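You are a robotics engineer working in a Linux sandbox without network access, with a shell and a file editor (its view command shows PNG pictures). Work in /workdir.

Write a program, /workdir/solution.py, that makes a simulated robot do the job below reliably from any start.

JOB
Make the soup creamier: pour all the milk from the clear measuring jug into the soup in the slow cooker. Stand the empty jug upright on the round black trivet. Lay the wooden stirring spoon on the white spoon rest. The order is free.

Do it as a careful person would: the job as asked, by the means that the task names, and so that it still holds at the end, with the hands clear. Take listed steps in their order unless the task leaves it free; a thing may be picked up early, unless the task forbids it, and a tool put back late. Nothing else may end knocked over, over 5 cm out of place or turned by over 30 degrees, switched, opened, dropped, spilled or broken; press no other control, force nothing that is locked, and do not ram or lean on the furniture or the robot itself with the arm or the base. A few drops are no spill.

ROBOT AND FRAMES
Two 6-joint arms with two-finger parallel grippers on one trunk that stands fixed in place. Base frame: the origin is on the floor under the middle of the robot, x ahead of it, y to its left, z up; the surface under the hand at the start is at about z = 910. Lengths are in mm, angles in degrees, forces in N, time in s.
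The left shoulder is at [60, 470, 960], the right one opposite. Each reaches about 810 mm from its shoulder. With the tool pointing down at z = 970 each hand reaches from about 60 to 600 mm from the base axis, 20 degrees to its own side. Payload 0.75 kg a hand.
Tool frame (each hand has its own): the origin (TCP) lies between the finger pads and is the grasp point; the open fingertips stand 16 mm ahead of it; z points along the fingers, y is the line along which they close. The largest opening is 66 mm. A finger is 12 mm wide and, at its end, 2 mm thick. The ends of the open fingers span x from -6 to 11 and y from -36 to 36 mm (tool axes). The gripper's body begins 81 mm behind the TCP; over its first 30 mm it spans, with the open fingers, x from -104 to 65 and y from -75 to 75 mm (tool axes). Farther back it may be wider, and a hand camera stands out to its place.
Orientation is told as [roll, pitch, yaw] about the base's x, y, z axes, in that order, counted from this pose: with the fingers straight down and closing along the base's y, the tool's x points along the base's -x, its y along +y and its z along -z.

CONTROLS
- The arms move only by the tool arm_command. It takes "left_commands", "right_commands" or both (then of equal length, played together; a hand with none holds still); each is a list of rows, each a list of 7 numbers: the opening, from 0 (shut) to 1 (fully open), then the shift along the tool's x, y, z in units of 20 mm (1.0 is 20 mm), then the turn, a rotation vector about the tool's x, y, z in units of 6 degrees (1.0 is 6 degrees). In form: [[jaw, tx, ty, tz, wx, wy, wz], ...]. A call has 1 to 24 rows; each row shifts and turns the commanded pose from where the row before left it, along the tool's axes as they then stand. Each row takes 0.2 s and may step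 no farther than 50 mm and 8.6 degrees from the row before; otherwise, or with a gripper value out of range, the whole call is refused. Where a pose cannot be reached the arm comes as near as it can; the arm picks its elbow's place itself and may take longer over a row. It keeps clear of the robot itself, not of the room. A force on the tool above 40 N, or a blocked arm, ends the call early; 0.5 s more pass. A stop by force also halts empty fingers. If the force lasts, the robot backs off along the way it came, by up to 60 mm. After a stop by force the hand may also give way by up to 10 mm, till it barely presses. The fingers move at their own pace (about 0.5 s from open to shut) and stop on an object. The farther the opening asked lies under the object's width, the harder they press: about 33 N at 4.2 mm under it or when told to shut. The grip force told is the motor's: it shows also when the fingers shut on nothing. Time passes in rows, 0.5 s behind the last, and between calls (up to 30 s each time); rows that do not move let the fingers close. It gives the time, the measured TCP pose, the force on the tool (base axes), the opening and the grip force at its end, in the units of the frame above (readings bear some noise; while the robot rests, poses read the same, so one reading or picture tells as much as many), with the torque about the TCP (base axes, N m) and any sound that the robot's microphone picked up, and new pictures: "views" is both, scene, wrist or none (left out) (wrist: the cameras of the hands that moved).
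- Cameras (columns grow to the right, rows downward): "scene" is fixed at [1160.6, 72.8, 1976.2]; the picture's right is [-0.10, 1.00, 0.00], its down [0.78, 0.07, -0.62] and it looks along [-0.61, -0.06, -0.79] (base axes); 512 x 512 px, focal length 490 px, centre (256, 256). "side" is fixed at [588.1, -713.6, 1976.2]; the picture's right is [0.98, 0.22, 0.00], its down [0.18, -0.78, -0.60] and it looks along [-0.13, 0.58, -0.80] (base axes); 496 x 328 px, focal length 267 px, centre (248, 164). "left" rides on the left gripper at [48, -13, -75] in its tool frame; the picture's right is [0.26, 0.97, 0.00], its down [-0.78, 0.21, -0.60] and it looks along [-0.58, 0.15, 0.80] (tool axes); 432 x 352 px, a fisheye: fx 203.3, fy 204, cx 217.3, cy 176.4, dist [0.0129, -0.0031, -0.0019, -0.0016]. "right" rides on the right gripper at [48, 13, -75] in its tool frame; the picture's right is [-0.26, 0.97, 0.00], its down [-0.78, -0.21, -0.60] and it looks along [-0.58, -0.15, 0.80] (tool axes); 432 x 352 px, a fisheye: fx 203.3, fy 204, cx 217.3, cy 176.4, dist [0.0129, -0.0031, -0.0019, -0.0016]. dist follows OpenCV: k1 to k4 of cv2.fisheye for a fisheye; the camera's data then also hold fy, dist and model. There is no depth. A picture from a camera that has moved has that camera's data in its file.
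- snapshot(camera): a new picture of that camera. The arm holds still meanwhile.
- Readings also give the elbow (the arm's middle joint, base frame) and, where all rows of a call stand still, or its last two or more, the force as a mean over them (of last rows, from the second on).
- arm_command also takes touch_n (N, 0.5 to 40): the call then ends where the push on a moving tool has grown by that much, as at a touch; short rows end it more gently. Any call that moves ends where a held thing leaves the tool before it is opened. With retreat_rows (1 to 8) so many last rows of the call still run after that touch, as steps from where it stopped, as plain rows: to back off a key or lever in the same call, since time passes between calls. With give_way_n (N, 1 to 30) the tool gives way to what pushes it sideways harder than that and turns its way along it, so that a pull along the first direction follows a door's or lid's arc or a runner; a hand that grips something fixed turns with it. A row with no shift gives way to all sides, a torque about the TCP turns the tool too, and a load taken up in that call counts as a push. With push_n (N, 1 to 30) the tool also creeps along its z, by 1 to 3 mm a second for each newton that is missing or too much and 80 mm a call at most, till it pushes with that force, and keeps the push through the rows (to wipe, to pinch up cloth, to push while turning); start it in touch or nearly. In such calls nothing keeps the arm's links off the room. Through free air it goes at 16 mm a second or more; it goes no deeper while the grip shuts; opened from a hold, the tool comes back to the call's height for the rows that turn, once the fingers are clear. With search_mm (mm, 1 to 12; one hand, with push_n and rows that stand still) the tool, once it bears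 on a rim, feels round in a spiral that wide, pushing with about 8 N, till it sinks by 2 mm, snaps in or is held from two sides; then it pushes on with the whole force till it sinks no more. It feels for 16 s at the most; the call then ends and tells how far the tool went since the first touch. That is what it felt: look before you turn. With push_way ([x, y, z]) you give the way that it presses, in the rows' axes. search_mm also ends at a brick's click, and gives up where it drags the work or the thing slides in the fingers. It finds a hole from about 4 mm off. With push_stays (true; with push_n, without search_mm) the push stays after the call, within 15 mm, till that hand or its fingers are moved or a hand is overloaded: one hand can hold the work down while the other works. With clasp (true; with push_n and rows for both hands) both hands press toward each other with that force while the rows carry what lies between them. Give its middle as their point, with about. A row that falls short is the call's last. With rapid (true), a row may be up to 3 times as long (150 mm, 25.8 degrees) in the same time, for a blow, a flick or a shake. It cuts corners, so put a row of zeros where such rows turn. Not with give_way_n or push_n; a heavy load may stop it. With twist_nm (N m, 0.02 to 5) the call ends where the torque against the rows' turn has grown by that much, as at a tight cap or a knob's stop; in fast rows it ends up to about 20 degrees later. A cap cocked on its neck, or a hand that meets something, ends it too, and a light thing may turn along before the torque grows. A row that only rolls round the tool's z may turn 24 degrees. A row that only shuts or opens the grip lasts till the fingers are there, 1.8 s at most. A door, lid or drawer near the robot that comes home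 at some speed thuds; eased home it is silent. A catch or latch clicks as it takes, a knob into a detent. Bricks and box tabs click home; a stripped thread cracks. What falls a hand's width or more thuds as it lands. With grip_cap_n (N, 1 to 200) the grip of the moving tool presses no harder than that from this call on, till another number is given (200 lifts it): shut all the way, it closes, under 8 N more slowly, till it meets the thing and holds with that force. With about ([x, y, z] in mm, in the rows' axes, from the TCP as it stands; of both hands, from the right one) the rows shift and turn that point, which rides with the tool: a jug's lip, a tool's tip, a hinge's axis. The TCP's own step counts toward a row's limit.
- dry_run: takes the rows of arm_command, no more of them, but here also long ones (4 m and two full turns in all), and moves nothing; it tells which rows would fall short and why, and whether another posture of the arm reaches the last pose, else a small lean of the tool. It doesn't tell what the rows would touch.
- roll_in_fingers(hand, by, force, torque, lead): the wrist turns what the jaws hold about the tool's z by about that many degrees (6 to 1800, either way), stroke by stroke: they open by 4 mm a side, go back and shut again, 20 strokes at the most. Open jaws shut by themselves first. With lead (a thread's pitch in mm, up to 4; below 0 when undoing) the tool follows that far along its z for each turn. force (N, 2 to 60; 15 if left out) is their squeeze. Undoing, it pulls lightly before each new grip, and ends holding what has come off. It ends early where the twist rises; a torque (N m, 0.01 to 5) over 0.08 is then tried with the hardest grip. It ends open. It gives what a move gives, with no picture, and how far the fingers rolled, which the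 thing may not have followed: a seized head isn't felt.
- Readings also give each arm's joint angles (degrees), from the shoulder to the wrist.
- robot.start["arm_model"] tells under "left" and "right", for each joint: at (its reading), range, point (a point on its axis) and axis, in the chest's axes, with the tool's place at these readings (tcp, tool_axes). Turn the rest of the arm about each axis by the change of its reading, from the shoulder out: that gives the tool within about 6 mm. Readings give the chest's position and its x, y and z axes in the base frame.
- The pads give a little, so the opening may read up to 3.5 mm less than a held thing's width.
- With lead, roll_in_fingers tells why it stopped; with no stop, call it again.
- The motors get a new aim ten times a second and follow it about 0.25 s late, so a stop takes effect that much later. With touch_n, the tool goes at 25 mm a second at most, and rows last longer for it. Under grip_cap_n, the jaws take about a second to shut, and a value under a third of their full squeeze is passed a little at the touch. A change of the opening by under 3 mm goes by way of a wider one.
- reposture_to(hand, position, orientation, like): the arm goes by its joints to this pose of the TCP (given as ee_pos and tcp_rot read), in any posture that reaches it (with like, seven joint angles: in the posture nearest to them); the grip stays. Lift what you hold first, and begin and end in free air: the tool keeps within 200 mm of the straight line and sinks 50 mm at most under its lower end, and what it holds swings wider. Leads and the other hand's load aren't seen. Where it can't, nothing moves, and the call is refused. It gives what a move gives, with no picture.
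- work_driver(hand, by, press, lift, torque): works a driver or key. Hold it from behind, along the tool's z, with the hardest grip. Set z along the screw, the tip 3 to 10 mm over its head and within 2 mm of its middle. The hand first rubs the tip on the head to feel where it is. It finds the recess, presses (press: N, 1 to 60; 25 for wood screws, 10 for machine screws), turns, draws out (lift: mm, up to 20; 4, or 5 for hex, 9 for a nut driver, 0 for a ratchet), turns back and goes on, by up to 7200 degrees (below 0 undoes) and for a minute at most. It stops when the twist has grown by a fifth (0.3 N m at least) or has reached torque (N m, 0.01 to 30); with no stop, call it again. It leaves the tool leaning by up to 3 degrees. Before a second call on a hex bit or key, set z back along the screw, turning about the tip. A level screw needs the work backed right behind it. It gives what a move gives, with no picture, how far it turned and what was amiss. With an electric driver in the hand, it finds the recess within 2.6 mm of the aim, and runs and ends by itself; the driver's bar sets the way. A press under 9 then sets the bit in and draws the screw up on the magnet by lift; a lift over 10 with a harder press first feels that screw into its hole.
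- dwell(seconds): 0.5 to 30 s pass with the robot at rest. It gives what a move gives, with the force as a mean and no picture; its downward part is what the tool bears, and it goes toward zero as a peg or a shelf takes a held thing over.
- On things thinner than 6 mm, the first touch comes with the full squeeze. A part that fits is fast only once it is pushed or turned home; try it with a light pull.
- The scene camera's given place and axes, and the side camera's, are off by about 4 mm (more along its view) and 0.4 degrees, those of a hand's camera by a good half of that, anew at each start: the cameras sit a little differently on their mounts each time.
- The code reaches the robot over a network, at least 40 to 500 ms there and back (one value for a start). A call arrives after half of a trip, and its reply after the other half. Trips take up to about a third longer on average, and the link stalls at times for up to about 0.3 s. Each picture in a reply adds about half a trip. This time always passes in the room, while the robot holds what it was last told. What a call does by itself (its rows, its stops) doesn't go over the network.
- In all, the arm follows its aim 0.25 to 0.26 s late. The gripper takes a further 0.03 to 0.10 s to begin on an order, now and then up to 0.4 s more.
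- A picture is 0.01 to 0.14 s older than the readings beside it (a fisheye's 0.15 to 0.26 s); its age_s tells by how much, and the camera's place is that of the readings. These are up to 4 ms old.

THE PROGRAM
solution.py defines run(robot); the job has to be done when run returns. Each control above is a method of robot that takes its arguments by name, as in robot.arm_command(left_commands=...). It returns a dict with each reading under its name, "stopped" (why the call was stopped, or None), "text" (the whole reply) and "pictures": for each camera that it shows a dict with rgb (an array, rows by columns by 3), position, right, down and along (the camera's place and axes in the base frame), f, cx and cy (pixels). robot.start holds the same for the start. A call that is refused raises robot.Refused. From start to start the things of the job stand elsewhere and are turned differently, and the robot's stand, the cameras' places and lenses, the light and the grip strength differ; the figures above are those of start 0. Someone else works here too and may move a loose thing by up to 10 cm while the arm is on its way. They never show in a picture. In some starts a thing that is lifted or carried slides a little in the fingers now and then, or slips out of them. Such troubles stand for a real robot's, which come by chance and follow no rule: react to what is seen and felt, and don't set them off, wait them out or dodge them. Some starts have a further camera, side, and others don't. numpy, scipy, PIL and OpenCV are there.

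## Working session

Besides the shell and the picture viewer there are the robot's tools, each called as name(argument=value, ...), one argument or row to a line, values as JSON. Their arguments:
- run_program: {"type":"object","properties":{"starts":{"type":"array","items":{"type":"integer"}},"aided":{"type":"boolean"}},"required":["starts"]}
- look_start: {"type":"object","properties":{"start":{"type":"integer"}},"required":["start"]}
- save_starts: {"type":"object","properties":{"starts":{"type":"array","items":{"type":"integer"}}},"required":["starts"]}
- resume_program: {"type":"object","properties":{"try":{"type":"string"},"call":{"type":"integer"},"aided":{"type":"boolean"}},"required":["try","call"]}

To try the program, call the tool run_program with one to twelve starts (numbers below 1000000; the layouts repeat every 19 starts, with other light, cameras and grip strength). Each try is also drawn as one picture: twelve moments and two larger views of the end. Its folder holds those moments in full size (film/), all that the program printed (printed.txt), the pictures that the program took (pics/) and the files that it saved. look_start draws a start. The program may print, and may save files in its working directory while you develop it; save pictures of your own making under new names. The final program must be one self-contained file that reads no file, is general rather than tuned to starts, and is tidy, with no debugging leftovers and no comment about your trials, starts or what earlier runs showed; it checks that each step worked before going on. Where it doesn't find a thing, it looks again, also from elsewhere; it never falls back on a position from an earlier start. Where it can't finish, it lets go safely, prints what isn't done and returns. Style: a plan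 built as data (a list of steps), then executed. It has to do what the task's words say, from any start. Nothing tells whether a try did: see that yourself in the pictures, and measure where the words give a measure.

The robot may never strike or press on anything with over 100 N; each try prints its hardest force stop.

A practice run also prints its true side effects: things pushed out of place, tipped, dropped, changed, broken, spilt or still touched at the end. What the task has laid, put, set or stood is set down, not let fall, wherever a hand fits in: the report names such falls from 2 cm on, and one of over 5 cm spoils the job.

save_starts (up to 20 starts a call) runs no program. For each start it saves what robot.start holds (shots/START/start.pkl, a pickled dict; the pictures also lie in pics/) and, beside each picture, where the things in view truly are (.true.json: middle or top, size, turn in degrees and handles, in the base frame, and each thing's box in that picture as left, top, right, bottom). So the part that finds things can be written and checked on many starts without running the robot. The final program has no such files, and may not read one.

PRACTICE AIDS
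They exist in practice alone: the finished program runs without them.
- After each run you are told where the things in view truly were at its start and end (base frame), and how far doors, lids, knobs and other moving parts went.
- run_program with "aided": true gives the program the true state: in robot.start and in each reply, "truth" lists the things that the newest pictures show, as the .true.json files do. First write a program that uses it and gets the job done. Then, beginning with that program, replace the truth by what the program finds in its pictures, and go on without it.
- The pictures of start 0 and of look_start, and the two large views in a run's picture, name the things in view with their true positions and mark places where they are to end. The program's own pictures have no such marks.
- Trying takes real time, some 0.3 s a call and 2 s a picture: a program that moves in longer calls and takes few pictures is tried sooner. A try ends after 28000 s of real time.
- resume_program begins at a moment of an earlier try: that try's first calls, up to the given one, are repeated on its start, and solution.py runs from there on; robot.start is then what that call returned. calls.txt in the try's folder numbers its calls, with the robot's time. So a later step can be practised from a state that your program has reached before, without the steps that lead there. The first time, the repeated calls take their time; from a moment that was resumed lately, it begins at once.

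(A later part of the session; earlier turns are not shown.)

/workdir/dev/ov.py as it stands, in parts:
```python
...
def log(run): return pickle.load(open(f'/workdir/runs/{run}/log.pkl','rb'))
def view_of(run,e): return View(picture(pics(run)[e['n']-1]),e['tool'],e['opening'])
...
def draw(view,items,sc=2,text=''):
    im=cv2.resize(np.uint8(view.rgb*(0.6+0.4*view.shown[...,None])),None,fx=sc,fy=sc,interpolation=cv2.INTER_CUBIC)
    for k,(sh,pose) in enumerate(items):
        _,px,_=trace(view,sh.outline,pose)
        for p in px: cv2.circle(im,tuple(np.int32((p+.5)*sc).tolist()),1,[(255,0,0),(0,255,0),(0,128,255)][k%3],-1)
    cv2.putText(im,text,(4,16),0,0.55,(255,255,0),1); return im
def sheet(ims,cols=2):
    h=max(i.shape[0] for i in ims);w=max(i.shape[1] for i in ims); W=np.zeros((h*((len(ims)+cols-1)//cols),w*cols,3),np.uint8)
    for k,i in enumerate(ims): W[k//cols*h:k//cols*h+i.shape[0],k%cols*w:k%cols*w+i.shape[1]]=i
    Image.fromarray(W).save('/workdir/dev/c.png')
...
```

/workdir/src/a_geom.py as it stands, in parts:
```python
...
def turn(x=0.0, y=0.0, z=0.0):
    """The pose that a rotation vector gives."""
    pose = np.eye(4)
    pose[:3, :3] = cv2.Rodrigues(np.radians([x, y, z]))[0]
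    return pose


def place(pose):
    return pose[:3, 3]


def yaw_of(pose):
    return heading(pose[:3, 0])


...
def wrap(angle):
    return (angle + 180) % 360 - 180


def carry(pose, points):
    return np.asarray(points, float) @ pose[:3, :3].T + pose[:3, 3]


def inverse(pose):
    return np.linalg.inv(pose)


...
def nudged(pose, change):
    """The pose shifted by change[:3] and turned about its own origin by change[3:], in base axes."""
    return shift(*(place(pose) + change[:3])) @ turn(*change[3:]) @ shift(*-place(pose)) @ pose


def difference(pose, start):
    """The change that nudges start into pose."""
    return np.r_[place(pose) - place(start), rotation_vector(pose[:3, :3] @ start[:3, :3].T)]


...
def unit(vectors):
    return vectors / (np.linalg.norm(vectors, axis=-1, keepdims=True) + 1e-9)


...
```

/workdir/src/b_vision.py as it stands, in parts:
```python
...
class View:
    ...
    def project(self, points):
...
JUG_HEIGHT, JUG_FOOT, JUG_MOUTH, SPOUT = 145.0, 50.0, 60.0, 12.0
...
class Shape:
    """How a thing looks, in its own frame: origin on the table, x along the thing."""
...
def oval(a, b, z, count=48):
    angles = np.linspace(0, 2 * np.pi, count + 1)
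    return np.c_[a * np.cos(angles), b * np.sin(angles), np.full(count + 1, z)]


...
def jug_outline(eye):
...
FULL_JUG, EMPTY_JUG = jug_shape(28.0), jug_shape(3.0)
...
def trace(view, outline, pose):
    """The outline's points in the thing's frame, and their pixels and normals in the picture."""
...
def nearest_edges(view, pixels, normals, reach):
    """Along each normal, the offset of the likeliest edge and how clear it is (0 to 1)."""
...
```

View /workdir/dev/c.png

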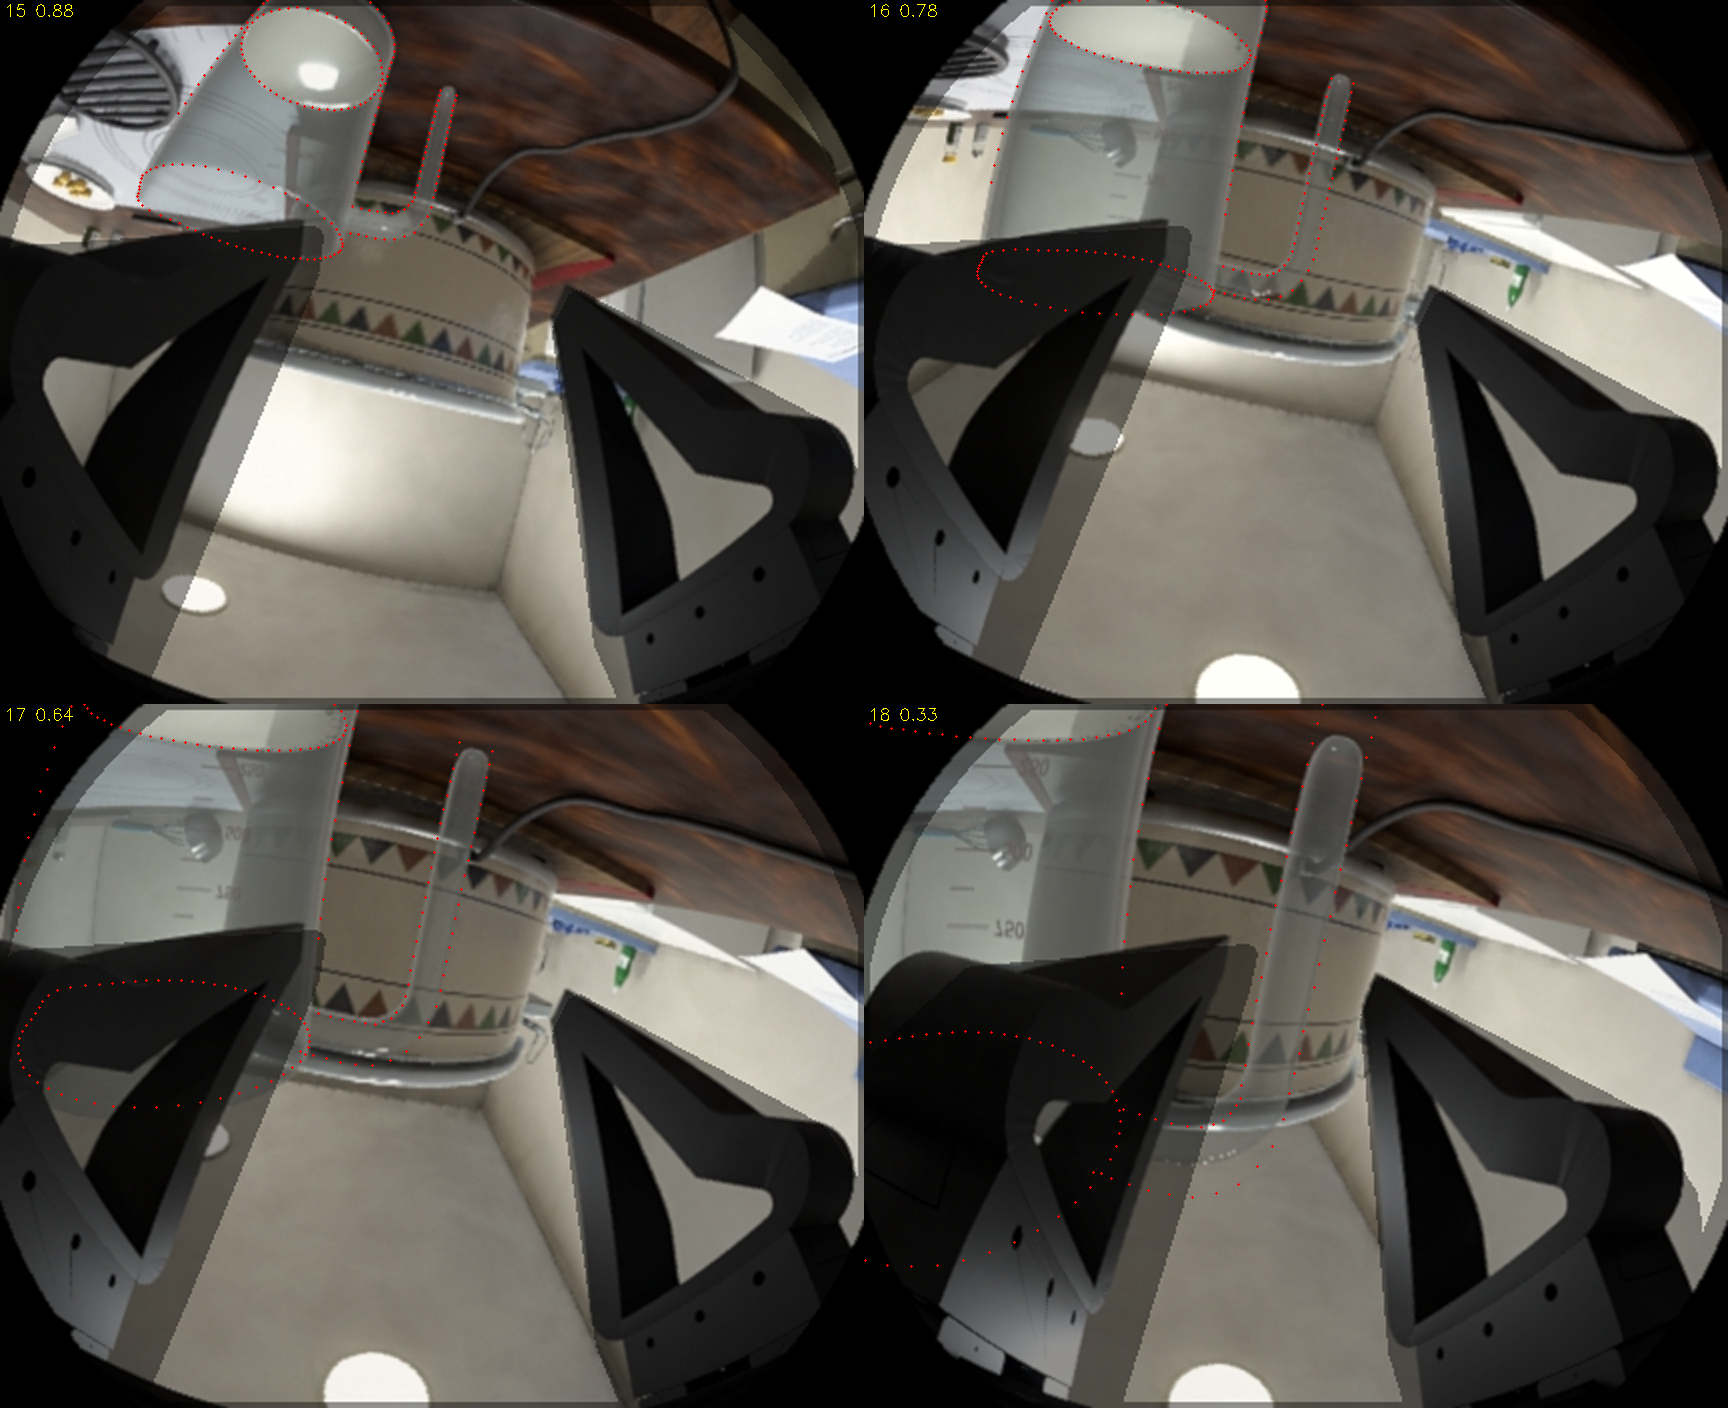

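```bash
cd /workdir && cat > dev/hfit.py <<'E'
exec(open('/workdir/dev/ov.py').read().split("if __name__")[0])
from scipy.optimize import least_squares
from scipy.interpolate import splprep,splev
# parameters: x_bottom,z_bottom,x_top, corner radius, z_top, thickness,width,cap length, milk level, slope of top
p0=np.array([93,36,96.5,20,133.5,10,21,6,28,0.])
def make(p):
    xb,zb,xt,r,zt,th,wd,cap,lev,sl=p
    a=np.radians(np.linspace(0,90,9)); 
    line=np.vstack([np.c_[np.linspace(xb,xt,17),np.linspace(zb,zt-r,17)][:-1],np.c_[xt-r+r*np.cos(a),zt-r+r*np.sin(a)],np.c_[np.linspace(xt-r,64,4),zt+sl*np.linspace(0,1,4)][1:]])
    H=np.c_[line[:,0],0*line[:,0],line[:,1]]
    def handle(eye):
        tangent = unit(np.gradient(H, axis=0)); out = unit(np.cross(tangent, H - eye))
        edge = out * th / 2; edge[:, 1] += np.tanh(5 * out[:, 1]) * (wd - th) / 2
        b=np.radians(np.linspace(20,160,7))[:,None]; view=unit(H[0]-eye); down=unit(np.cross(out[0],view)); down*=-np.sign(down[2])
        down=down*cap+np.array([0,np.tanh(5*down[1])*(wd-th)/2,0])
        return [H+edge,H-edge,H[0]+np.cos(b)*edge[0]+np.sin(b)*down]
    rad=JUG_FOOT - 2.5 + (JUG_MOUTH - JUG_FOOT) * lev / JUG_HEIGHT
    def outline(eye): return jug_outline(eye)[:4]+handle(eye)+[oval(rad,rad,lev,52)]
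    return outline
data=[]
for run,ns in(('011_start7',(14,15,16,17)),('009_start7',(50,51,52,53)),('011_start5',(14,15,16,17,18)),('009_start5',(21,22,23)),('010_start5',(5,6,7,8,9,11,13)),('010_start7',(5,6,7,8,9,11))):
    L=log(run); first=[e for e in L if e['cam']=='left' and 'jug' in e['shape']][0]
    for e in L:
        if e['n'] in ns and 'jug' in e['shape']:
            P=e['pose']@turn(z=wrap(yaw_of(first['pose'])-yaw_of(e['pose'])))
            data.append([run,e['n'],view_of(run,e),P,P])
p=p0.copy()
for it,reach in enumerate((5,4,3,3,2.5,2,2,2)):
    out=make(p); obs=[]
    for d in data:
        pts,px,nr=trace(d[2],out,d[3]); off,cl=nearest_edges(d[2],px,nr,reach); obs.append((px+nr*off[:,None],nr,cl))
    def res_one(d,o,out,P):
        pts=np.vstack(out(carry(inverse(P),d[2].eye))); return ((d[2].project(carry(P,pts))-o[0])*o[1]).sum(1)*np.sqrt(o[2])
    N=len(p)+6*len(data); A=np.zeros((N,N)); b=np.zeros(N); outs=[make(p+0.05*np.eye(len(p))[k]) for k in range(len(p))]; tot=[]
    for i,(d,o) in enumerate(zip(data,obs)):
        r=res_one(d,o,out,d[3]); J=np.stack([(res_one(d,o,oo,d[3])-r)/0.05 for oo in outs]+[(res_one(d,o,out,nudged(d[3],0.05*np.eye(6)[k]))-r)/0.05 for k in range(6)],1)
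        w=1/((reach/3)**2+r**2); idx=np.r_[np.arange(len(p)),len(p)+6*i+np.arange(6)]
        A[np.ix_(idx,idx)]+=J.T*w@J; b[idx]-=J.T*w@r; tot.append(np.median(np.abs(r[o[2]>.3])))
        sp=np.array([30,30,30,3,3,0.5 if it<4 else 3.]); ii=idx[len(p):]; A[ii,ii]+=sp**-2; b[ii]-=difference(d[3],d[4])*sp**-2
    A[np.arange(len(p)),np.arange(len(p))]+=0.1
    x=np.linalg.solve(A,b); p+=x[:len(p)]
    for i,d in enumerate(data): d[3]=nudged(d[3],x[len(p)+6*i:][:6])
    print(it,p,np.mean(tot).round(2))
for d in data: print(d[0],d[1],place(d[3]),round(yaw_of(d[3]),1),'handle',carry(d[3],(95.5,0,100)))
sh=Shape('j',make(p),[],FULL_JUG.patch,milk_white,range(1))
sheet([draw(d[2],[(sh,d[3])],text=d[0]+' %d'%d[1]) for d in (data[1],data[3],data[9],data[11])])
E
OMP_NUM_THREADS=1 python3 dev/hfit.py
```

```text
0 [ 92.9  35.3  96.1  19.1 133.2  10.2  21.    5.9  28.4   0.1] 0.55
1 [ 92.9  35.1  95.9  18.5 133.1  10.4  20.8   5.8  28.4   0.2] 0.44
2 [ 92.9  35.4  95.8  18.1 132.9  10.6  20.5   6.1  28.4   0.2] 0.41
3 [ 92.9  35.7  95.7  17.9 132.8  10.7  20.3   6.4  28.4   0.1] 0.37
4 [ 93.   36.9  95.6  17.8 132.5  10.7  20.3   6.8  28.3   0.1] 0.36
5 [ 93.   37.6  95.6  17.9 132.4  10.6  20.5   7.1  28.3  -0.1] 0.29
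6 [ 93.   37.9  95.6  17.9 132.4  10.6  20.7   7.2  28.3  -0.3] 0.28
7 [ 93.   38.   95.6  17.9 132.4  10.6  20.9   7.3  28.3  -0.4] 0.27
011_start7 14 [363.4 160.8 899.1] 87.3 handle [ 371.3  253.5 1001.4]
011_start7 15 [365.9 160.3 896. ] 89.0 handle [372.7 252.5 998.9]
011_start7 16 [381.2 166.5 898.7] 92.0 handle [ 380.6  257.6 1002.8]
011_start7 17 [383.6 164.7 899.6] 93.9 handle [ 380.6  256.4 1003. ]
009_start7 50 [362.5 160.5 899.1] 88.0 handle [ 371.   252.9 1001.6]
009_start7 51 [365.8 160.4 895.7] 88.9 handle [372.7 252.8 998.3]
009_start7 52 [379.6 167.1 897.7] 92.2 handle [ 379.4  258.  1001.9]
009_start7 53 [383.  164.4 901. ] 93.6 handle [ 380.2  255.9 1004.6]
011_start5 14 [350.3  82.7 922.8] -85.6 handle [ 354.5   -7.6 1027.4]
011_start5 15 [343.8  81.5 916.2] -84.7 handle [ 348.6   -8.8 1020.8]
011_start5 16 [340.9  73.4 919.3] -88.7 handle [ 338.3  -15.7 1025. ]
011_start5 17 [340.7  74.  916.9] -87.6 handle [ 340.3  -15.7 1022.1]
011_start5 18 [342.4  76.7 914.3] -87.3 handle [ 341.9  -13.2 1019.4]
009_start5 21 [343.6  81.4 916.3] -84.8 handle [ 348.3   -8.8 1021. ]
009_start5 22 [341.   73.5 918.7] -88.3 handle [ 339.2  -15.7 1024.3]
009_start5 23 [340.7  74.1 916.7] -87.5 handle [ 340.4  -15.7 1021.8]
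010_start5 5 [350.5  82.4 922.9] -85.3 handle [ 355.1   -8.1 1027.4]
010_start5 6 [343.7  81.4 916.4] -84.7 handle [ 348.6   -8.9 1021. ]
010_start5 7 [341.1  73.4 918.9] -88.3 handle [ 339.2  -15.9 1024.4]
010_start5 8 [340.7  74.1 916.8] -87.6 handle [ 340.2  -15.6 1022.1]
010_start5 9 [341.6  75.5 915.3] -87.5 handle [ 340.8  -14.4 1020.3]
010_start5 11 [341.   75.  915.4] -88.1 handle [ 339.6  -14.9 1020.4]
010_start5 13 [342.1  76.  914.6] -87.4 handle [ 342.2  -14.4 1019.3]
010_start7 5 [362.6 160.5 899.3] 88.2 handle [ 370.9  252.8 1001.9]
010_start7 6 [365.6 160.3 895.8] 89.3 handle [372.1 252.3 998.8]
010_start7 7 [381.3 166.7 898.5] 92.3 handle [ 380.1  257.9 1002.5]
010_start7 8 [384.5 164.  900.7] 92.6 handle [ 382.3  255.8 1004.1]
010_start7 9 [383.9 162.6 901.9] 91.5 handle [ 386.4  256.3 1003.5]
010_start7 11 [384.8 160.6 901.1] 93.5 handle [ 383.7  252.2 1004.7]
```

View /workdir/dev/c.png

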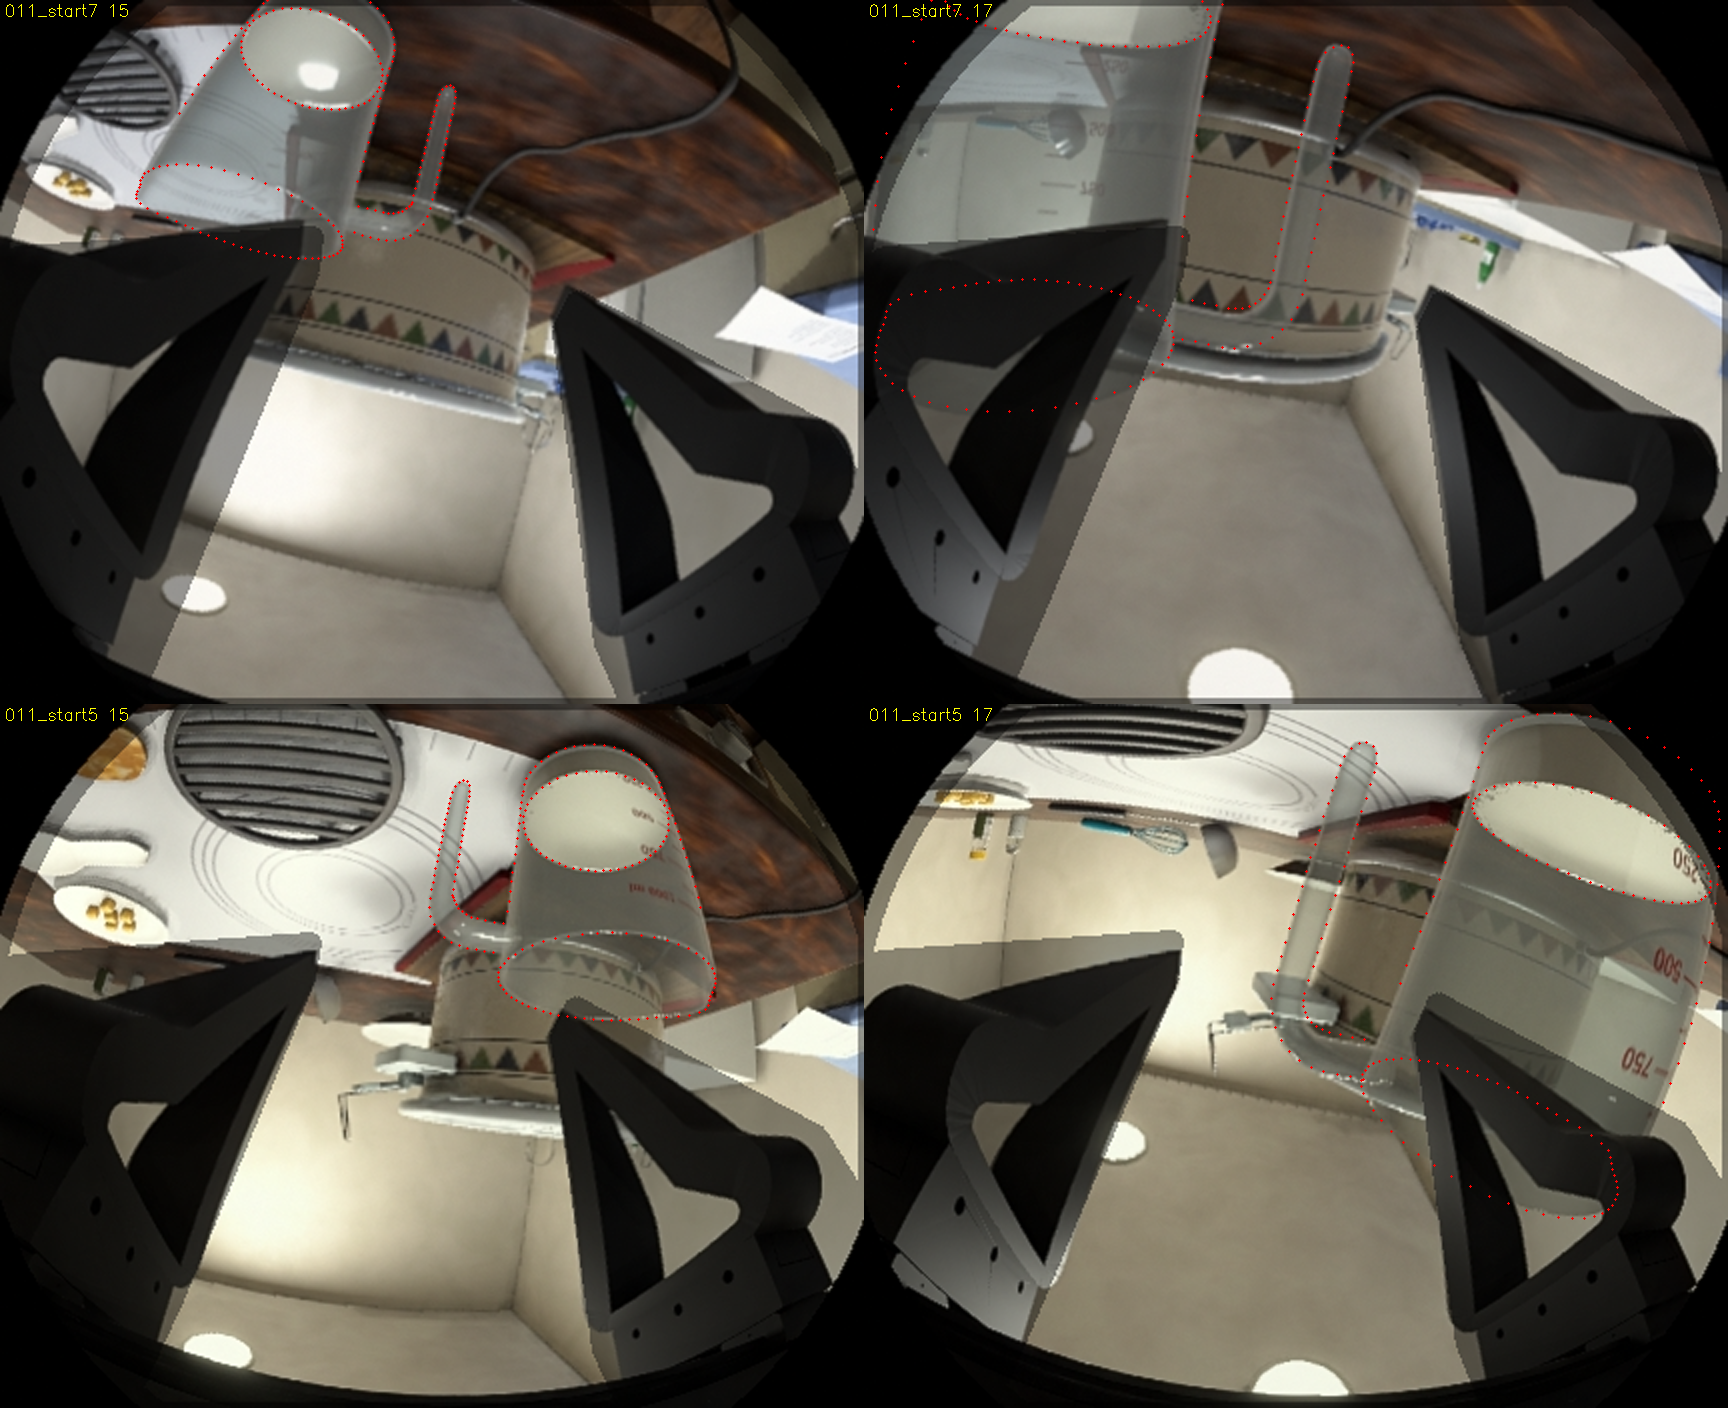

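```bash
cd /workdir && python3 - <<'E'
import re
s=open('dev/hfit.py').read()
a=s.index("    def handle(eye):"); b=s.index("    rad=JUG_FOOT")
s=s[:a]+'''    def handle(eye):
        def skin(d): return d*th/2+np.tanh(5*d)*(0,(wd-th)/2,0)
        sight=unit(H-eye); out=unit(np.cross(np.gradient(H,axis=0),sight)); an=np.radians(np.linspace(20,160,7))[:,None]
        return [H+skin(out),H-skin(out),H[0]+skin(np.cos(an)*out[0]+np.sin(an)*np.cross(out[0],sight[0]))]
'''+s[b:]
open('dev/hfit2.py','w').write(s.replace('p0=np.array([93,36,96.5,20,133.5,10,21','p0=np.array([93,36,95.6,18,132.4,10.6,21'))
E
OMP_NUM_THREADS=1 python3 dev/hfit2.py | head -24
```

```text
0 [ 93.   35.7  95.7  17.8 132.5  10.7  21.2   6.   28.4   0.2] 0.53
1 [ 93.   35.4  95.7  17.5 132.4  10.7  21.3   6.   28.5   0.2] 0.41
2 [ 93.   35.4  95.7  17.2 132.3  10.7  21.3   6.   28.5   0.1] 0.37
3 [ 93.   35.4  95.7  17.1 132.3  10.8  21.3   6.   28.5   0.1] 0.35
4 [ 93.   36.   95.6  17.1 131.9  10.7  21.5   6.   28.4   0. ] 0.32
5 [ 93.   36.2  95.6  17.1 131.8  10.6  21.6   6.   28.4  -0. ] 0.27
6 [ 93.   36.2  95.6  17.1 131.8  10.6  21.6   6.   28.4  -0.1] 0.25
7 [ 93.   36.2  95.6  17.  131.7  10.6  21.6   6.   28.4  -0.1] 0.25
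011_start7 14 [362.6 160.9 899.4] 88.0 handle [ 371.   253.1 1002.2]
011_start7 15 [365.8 160.4 896. ] 88.6 handle [373.4 252.4 998.9]
011_start7 16 [381.1 166.5 898.7] 91.5 handle [ 381.4  257.7 1002.6]
011_start7 17 [382.9 164.9 900.2] 92.7 handle [ 383.7  256.4 1003.8]
009_start7 50 [362.2 160.6 899.3] 87.9 handle [ 371.1  252.9 1001.9]
009_start7 51 [365.7 160.6 895.8] 88.7 handle [373.  252.8 998.5]
009_start7 52 [379.5 167.2 897.7] 92.2 handle [ 379.2  258.  1002. ]
009_start7 53 [383.3 164.3 900.5] 90.5 handle [ 384.8  256.3 1003.8]
011_start5 14 [350.1  82.6 923. ] -85.3 handle [ 354.9   -7.6 1027.7]
011_start5 15 [343.8  81.4 916.2] -84.4 handle [ 349.1   -8.6 1021. ]
011_start5 16 [341.4  73.9 918.9] -87.5 handle [ 340.7  -15.6 1024.4]
011_start5 17 [340.7  74.  916.8] -87.4 handle [ 340.5  -15.7 1021.9]
011_start5 18 [342.3  76.6 914.3] -87.2 handle [ 341.9  -13.3 1019.4]
009_start5 21 [343.6  81.4 916.3] -84.4 handle [ 349.1   -8.7 1021.1]
009_start5 22 [341.4  73.9 918.5] -87.4 handle [ 340.9  -15.6 1023.8]
009_start5 23 [340.7  74.1 916.6] -87.4 handle [ 340.4  -15.7 1021.8]
```

```bash
cd /workdir && cut -c1-230 runs/008_start0/printed.txt | head -70
```

```text
A t 2.6 p [ 417.4 -371.8 1107.7] err [-3.6 -2.8 -2.3 -0.1  0.3  0.1] F [-13.7, -4.3, -7.5] T [-0.03, 0.41, 0.07] w 66.1 0.1 q [ 15.3   3.2  77.    0.  100.2  15.2] []
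  track A [-3.7 -6.2  6.5  5.   3.6  1.1] 0.99 0.9 0.88
  track A rest [-10.9   9.8  -0.5   0.7  -0.4  -0.2] 0.86 0.73 0.96
B t 10.1 p [ 371.8 -305.1 1053.4] err [ 3.   0.5 -9.1 -0.9  1.3  0.3] F [14.6, 6.9, 6.3] T [-0.28, 0.28, 0.03] w 66.1 0.0 q [ 28.   -0.3  91.6  -0.1  90.2 102.7] []
  track B [-5.2 -3.9  6.8  3.2  3.4  0.4] 0.95 0.95 0.94
C t 16.8 p [ 375.  -331.6  992.3] err [-0.3 -1.9 -9.7 -0.7  1.6 -0.1] F [3.3, 0.0, -6.5] T [0.26, -0.33, 0.01] w 45.7 0.1 q [ 23.6  -1.4 104.8   0.2  76.6  99.2] []
  track C [-2.3 -8.   3.3  1.9  5.7  0.1] 0.95 0.85 0.92
D t 20.9 p [ 384.8 -352.8  971.4] err [ 1.2  1.1  2.7 -0.2 -0.5  0.1] F [0.4, 1.3, 6.6] T [-0.08, 0.43, -0.08] w 45.7 0.0 q [ 19.9  -1.4 108.9  -0.1  70.5  95.7] []
  track D [-1.9 -7.1  4.2  2.1  4.6 -0. ] 0.96 0.79 0.9
stopped in row 14 (right hand): the force on the tool changed by as much as was asked; the commanded pose now lies on the row's line, as far along as the tool got
touch t 26.3 p [ 384.8 -352.9  928.1] err [0. 0. 0. 0. 0. 0.] F [-2.5, -1.8, -4.2] T [0.18, -0.38, -0.03] w 45.5 0.0 q [ 19.9   1.6 114.2  -0.1  62.1  95.7] ["stopped in row 14 (right hand): the force on the tool changed by as muc
touched t 27.7 p [ 383.8 -353.4  927.9] err [-1.  -0.5 -0.2 -0.1  0.3 -0. ] F [-4.7, -1.52, -2.48] T [0.23, -0.34, -0.01] w 46.0 0.1 q [ 19.9   1.6 114.1  -0.2  62.5  95.7] []
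  track E [-0.3 -7.8  3.2  1.2  4.9 -0.1] 0.93 0.77 0.89
shut t 32.5 p [ 383.5 -353.7  928.3] err [-1.3 -0.8  0.2 -0.2  0.5 -0. ] F [-5.84, -2.33, 0.11] T [0.18, -0.36, -0.03] w 22.0 33.1 q [ 19.9   1.7 114.   -0.2  62.8  95.7] []
  track F [-2.5 -8.4  3.9  1.3  4.6 -0.1] 0.73 0.46 0.88
    TRUE {'name': 'wooden spoon', 'centre': [389.0, -370.0, 917.0], 'size': [329.0, 68.0, 12.0], 'yaw': 104.0, 'tilt': 2, 'foot_top_z': [910.0, 924.0]}
up t 38.8 p [ 385.3 -353.7 1037.2] err [  0.5  -0.8 -10.9  -0.9   2.2  -0.1] F [1.2, 0.9, -8.5] T [0.17, -0.37, -0.04] w 22.0 33.1 q [19.8 -2.3 97.1 -0.3 85.5 95.7] []
  track held [-0.6 -0.4 -0.8 -0.6  0.3  0.2] 0.69 0.46 0.84
    TRUE {'name': 'wooden spoon', 'centre': [391.0, -370.0, 1027.0], 'size': [329.0, 68.0, 12.0], 'yaw': 103.0, 'tilt': 4, 'foot_top_z': [1017.0, 1037.0]}
beside t 42.9 p [ 421.8 -384.1 1049.7] err [-3.5  0.9  1.6 -0.1  0.5  0.7] F [-15.0, -2.7, -8.5] T [0.19, -0.38, 0.03] w 22.0 32.8 q [ 13.4   2.7  88.7   0.   89.  105.6] []
  track beside [-8.7 10.5 -3.9  1.5 -0.3  0.3] 0.86 0.55 0.95
    TRUE {'name': 'wooden spoon', 'centre': [422.0, -402.0, 1038.0], 'size': [329.0, 68.0, 12.0], 'yaw': 86.0, 'tilt': 4, 'foot_top_z': [1030.0, 1046.0]}
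    TRUE {'name': 'spoon rest', 'centre': [526.0, -372.0, 925.0], 'size': [218.0, 95.0, 28.0], 'yaw': 87.0, 'tilt': 12, 'foot_top_z': [901.0, 949.0]}
over t 52.4 p [ 526.  -384.1  983.7] err [ 2.3 -0.1 -6.4  0.2  1.2  0.2] F [10.7, 1.2, 1.7] T [0.09, -0.38, 0.05] w 22.0 32.3 q [ 10.4  23.9  71.1   0.1  85.2 103.3] []
    TRUE {'name': 'wooden spoon', 'centre': [525.0, -401.0, 972.0], 'size': [329.0, 68.0, 12.0], 'yaw': 86.0, 'tilt': 4, 'foot_top_z': [964.0, 981.0]}
down t 55.7 p [ 523.3 -384.4  977.5] err [-0.4 -0.4 -7.6  0.1  1.7  0.2] F [15.2, 1.5, 4.1] T [-0.06, 0.37, 0.02] w 22.0 32.6 q [ 10.4  23.9  72.4   0.1  84.5 103.3] []
    ([523.0, -401.0, 966.0], 4, [957.0, 975.0])
down t 56.8 p [ 523.5 -384.3  974.4] err [-0.2 -0.3 -5.7  0.1  1.5  0.2] F [13.7, 2.2, 3.9] T [-0.03, 0.36, 0.0] w 22.0 32.7 q [ 10.4  23.9  73.1   0.1  83.7 103.3] []
    ([523.0, -401.0, 963.0], 4, [955.0, 971.0])
down t 57.9 p [ 524.7 -384.   972.3] err [ 1.   0.  -2.8  0.2  1.1  0.2] F [9.8, 1.7, 5.5] T [-0.04, 0.42, 0.01] w 22.0 33.2 q [ 10.4  23.9  73.5   0.1  82.9 103.3] []
    ([524.0, -401.0, 961.0], 4, [953.0, 969.0])
down t 58.9 p [ 523.8 -384.3  967.4] err [ 0.1 -0.3 -2.7  0.2  1.2  0.2] F [10.1, 2.0, 4.9] T [-0.04, 0.4, 0.0] w 22.0 32.8 q [ 10.4  23.8  74.4   0.1  82.  103.3] []
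    ([523.0, -401.0, 956.0], 4, [948.0, 964.0])
down t 60.0 p [ 523.8 -384.3  963.7] err [ 0.1 -0.3 -1.4  0.2  1.   0.2] F [8.2, 1.2, 4.3] T [-0.04, 0.38, 0.01] w 22.0 33.0 q [ 10.4  23.8  75.2   0.1  81.  103.3] []
    ([524.0, -401.0, 952.0], 4, [944.0, 961.0])
down t 61.1 p [ 523.2 -384.4  958.9] err [-0.5 -0.4 -1.2  0.2  1.   0.2] F [8.4, 1.1, 5.5] T [-0.03, 0.41, -0.03] w 22.0 33.5 q [ 10.4  23.8  76.1   0.1  80.1 103.3] []
    ([523.0, -401.0, 948.0], 4, [939.0, 956.0])
down t 62.2 p [ 523.9 -384.4  956.2] err [ 0.2 -0.4  1.1  0.3  0.6  0.2] F [5.7, 2.0, 5.1] T [-0.04, 0.4, -0.03] w 22.0 33.3 q [ 10.4  23.8  76.6   0.1  79.2 103.3] []
    ([524.0, -401.0, 945.0], 3, [936.0, 953.0])
down t 63.3 p [ 524.  -384.2  953.7] err [ 0.3 -0.2  3.6  0.3  0.5  0.1] F [4.2, 0.6, 5.9] T [-0.06, 0.37, 0.01] w 22.0 33.4 q [ 10.4  23.8  77.1   0.1  78.6 103.3] []
    ([524.0, -401.0, 942.0], 3, [934.0, 951.0])
down t 64.4 p [ 524.  -384.6  950. ] err [ 0.3 -0.6  4.9  0.3  0.3  0.1] F [2.9, -0.1, 6.5] T [-0.04, 0.39, -0.02] w 22.0 33.1 q [ 10.4  23.9  77.8   0.1  77.7 103.3] []
    ([524.0, -401.0, 939.0], 3, [930.0, 947.0])
down t 65.4 p [ 523.4 -384.5  944.8] err [-0.3 -0.5  4.7  0.3  0.3  0.1] F [4.4, 1.6, 6.7] T [0.0, 0.39, -0.03] w 22.0 33.0 q [ 10.4  23.9  78.7   0.1  76.8 103.3] []
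    ([523.0, -402.0, 933.0], 4, [919.0, 947.0])
down t 66.5 p [ 524.6 -385.1  943.3] err [ 0.9 -1.1  8.2  0.4 -0.1  0.1] F [9.7, 2.0, 14.3] T [-0.07, 0.39, -0.01] w 22.3 33.2 q [ 10.4  24.   79.    0.1  76.  103.3] []
    ([524.0, -402.0, 931.0], 5, [917.0, 946.0])
down t 67.6 p [ 525.6 -384.7  941.3] err [ 1.9 -0.7 11.2  0.5 -0.6  0.1] F [11.2, 1.9, 19.0] T [-0.09, 0.4, 0.04] w 21.4 33.4 q [ 10.4  23.9  79.5   0.1  75.1 103.3] []
    ([525.0, -402.0, 931.0], 11, [913.0, 950.0])
open t 72.5 p [ 524.2 -384.1  941.3] err [ 0.5 -0.1  5.2  0.4 -0.3 -0. ] F [5.93, 0.69, 3.09] T [0.02, 0.37, -0.03] w 30.2 0.2 q [ 10.4  23.9  79.5   0.1  75.4 103.5] []
    TRUE {'name': 'wooden spoon', 'centre': [521.0, -402.0, 931.0], 'size': [329.0, 68.0, 12.0], 'yaw': 86.0, 'tilt': 5, 'foot_top_z': [917.0, 946.0]}
    TRUE {'name': 'wooden spoon', 'centre': [518.0, -401.0, 932.0], 'size': [329.0, 68.0, 12.0], 'yaw': 87.0, 'tilt': 4, 'foot_top_z': [916.0, 948.0]}
    TRUE {'name': 'spoon rest', 'centre': [511.0, -371.0, 925.0], 'size': [218.0, 95.0, 28.0], 'yaw': 91.0, 'tilt': 11, 'foot_top_z': [901.0, 948.0]}
```

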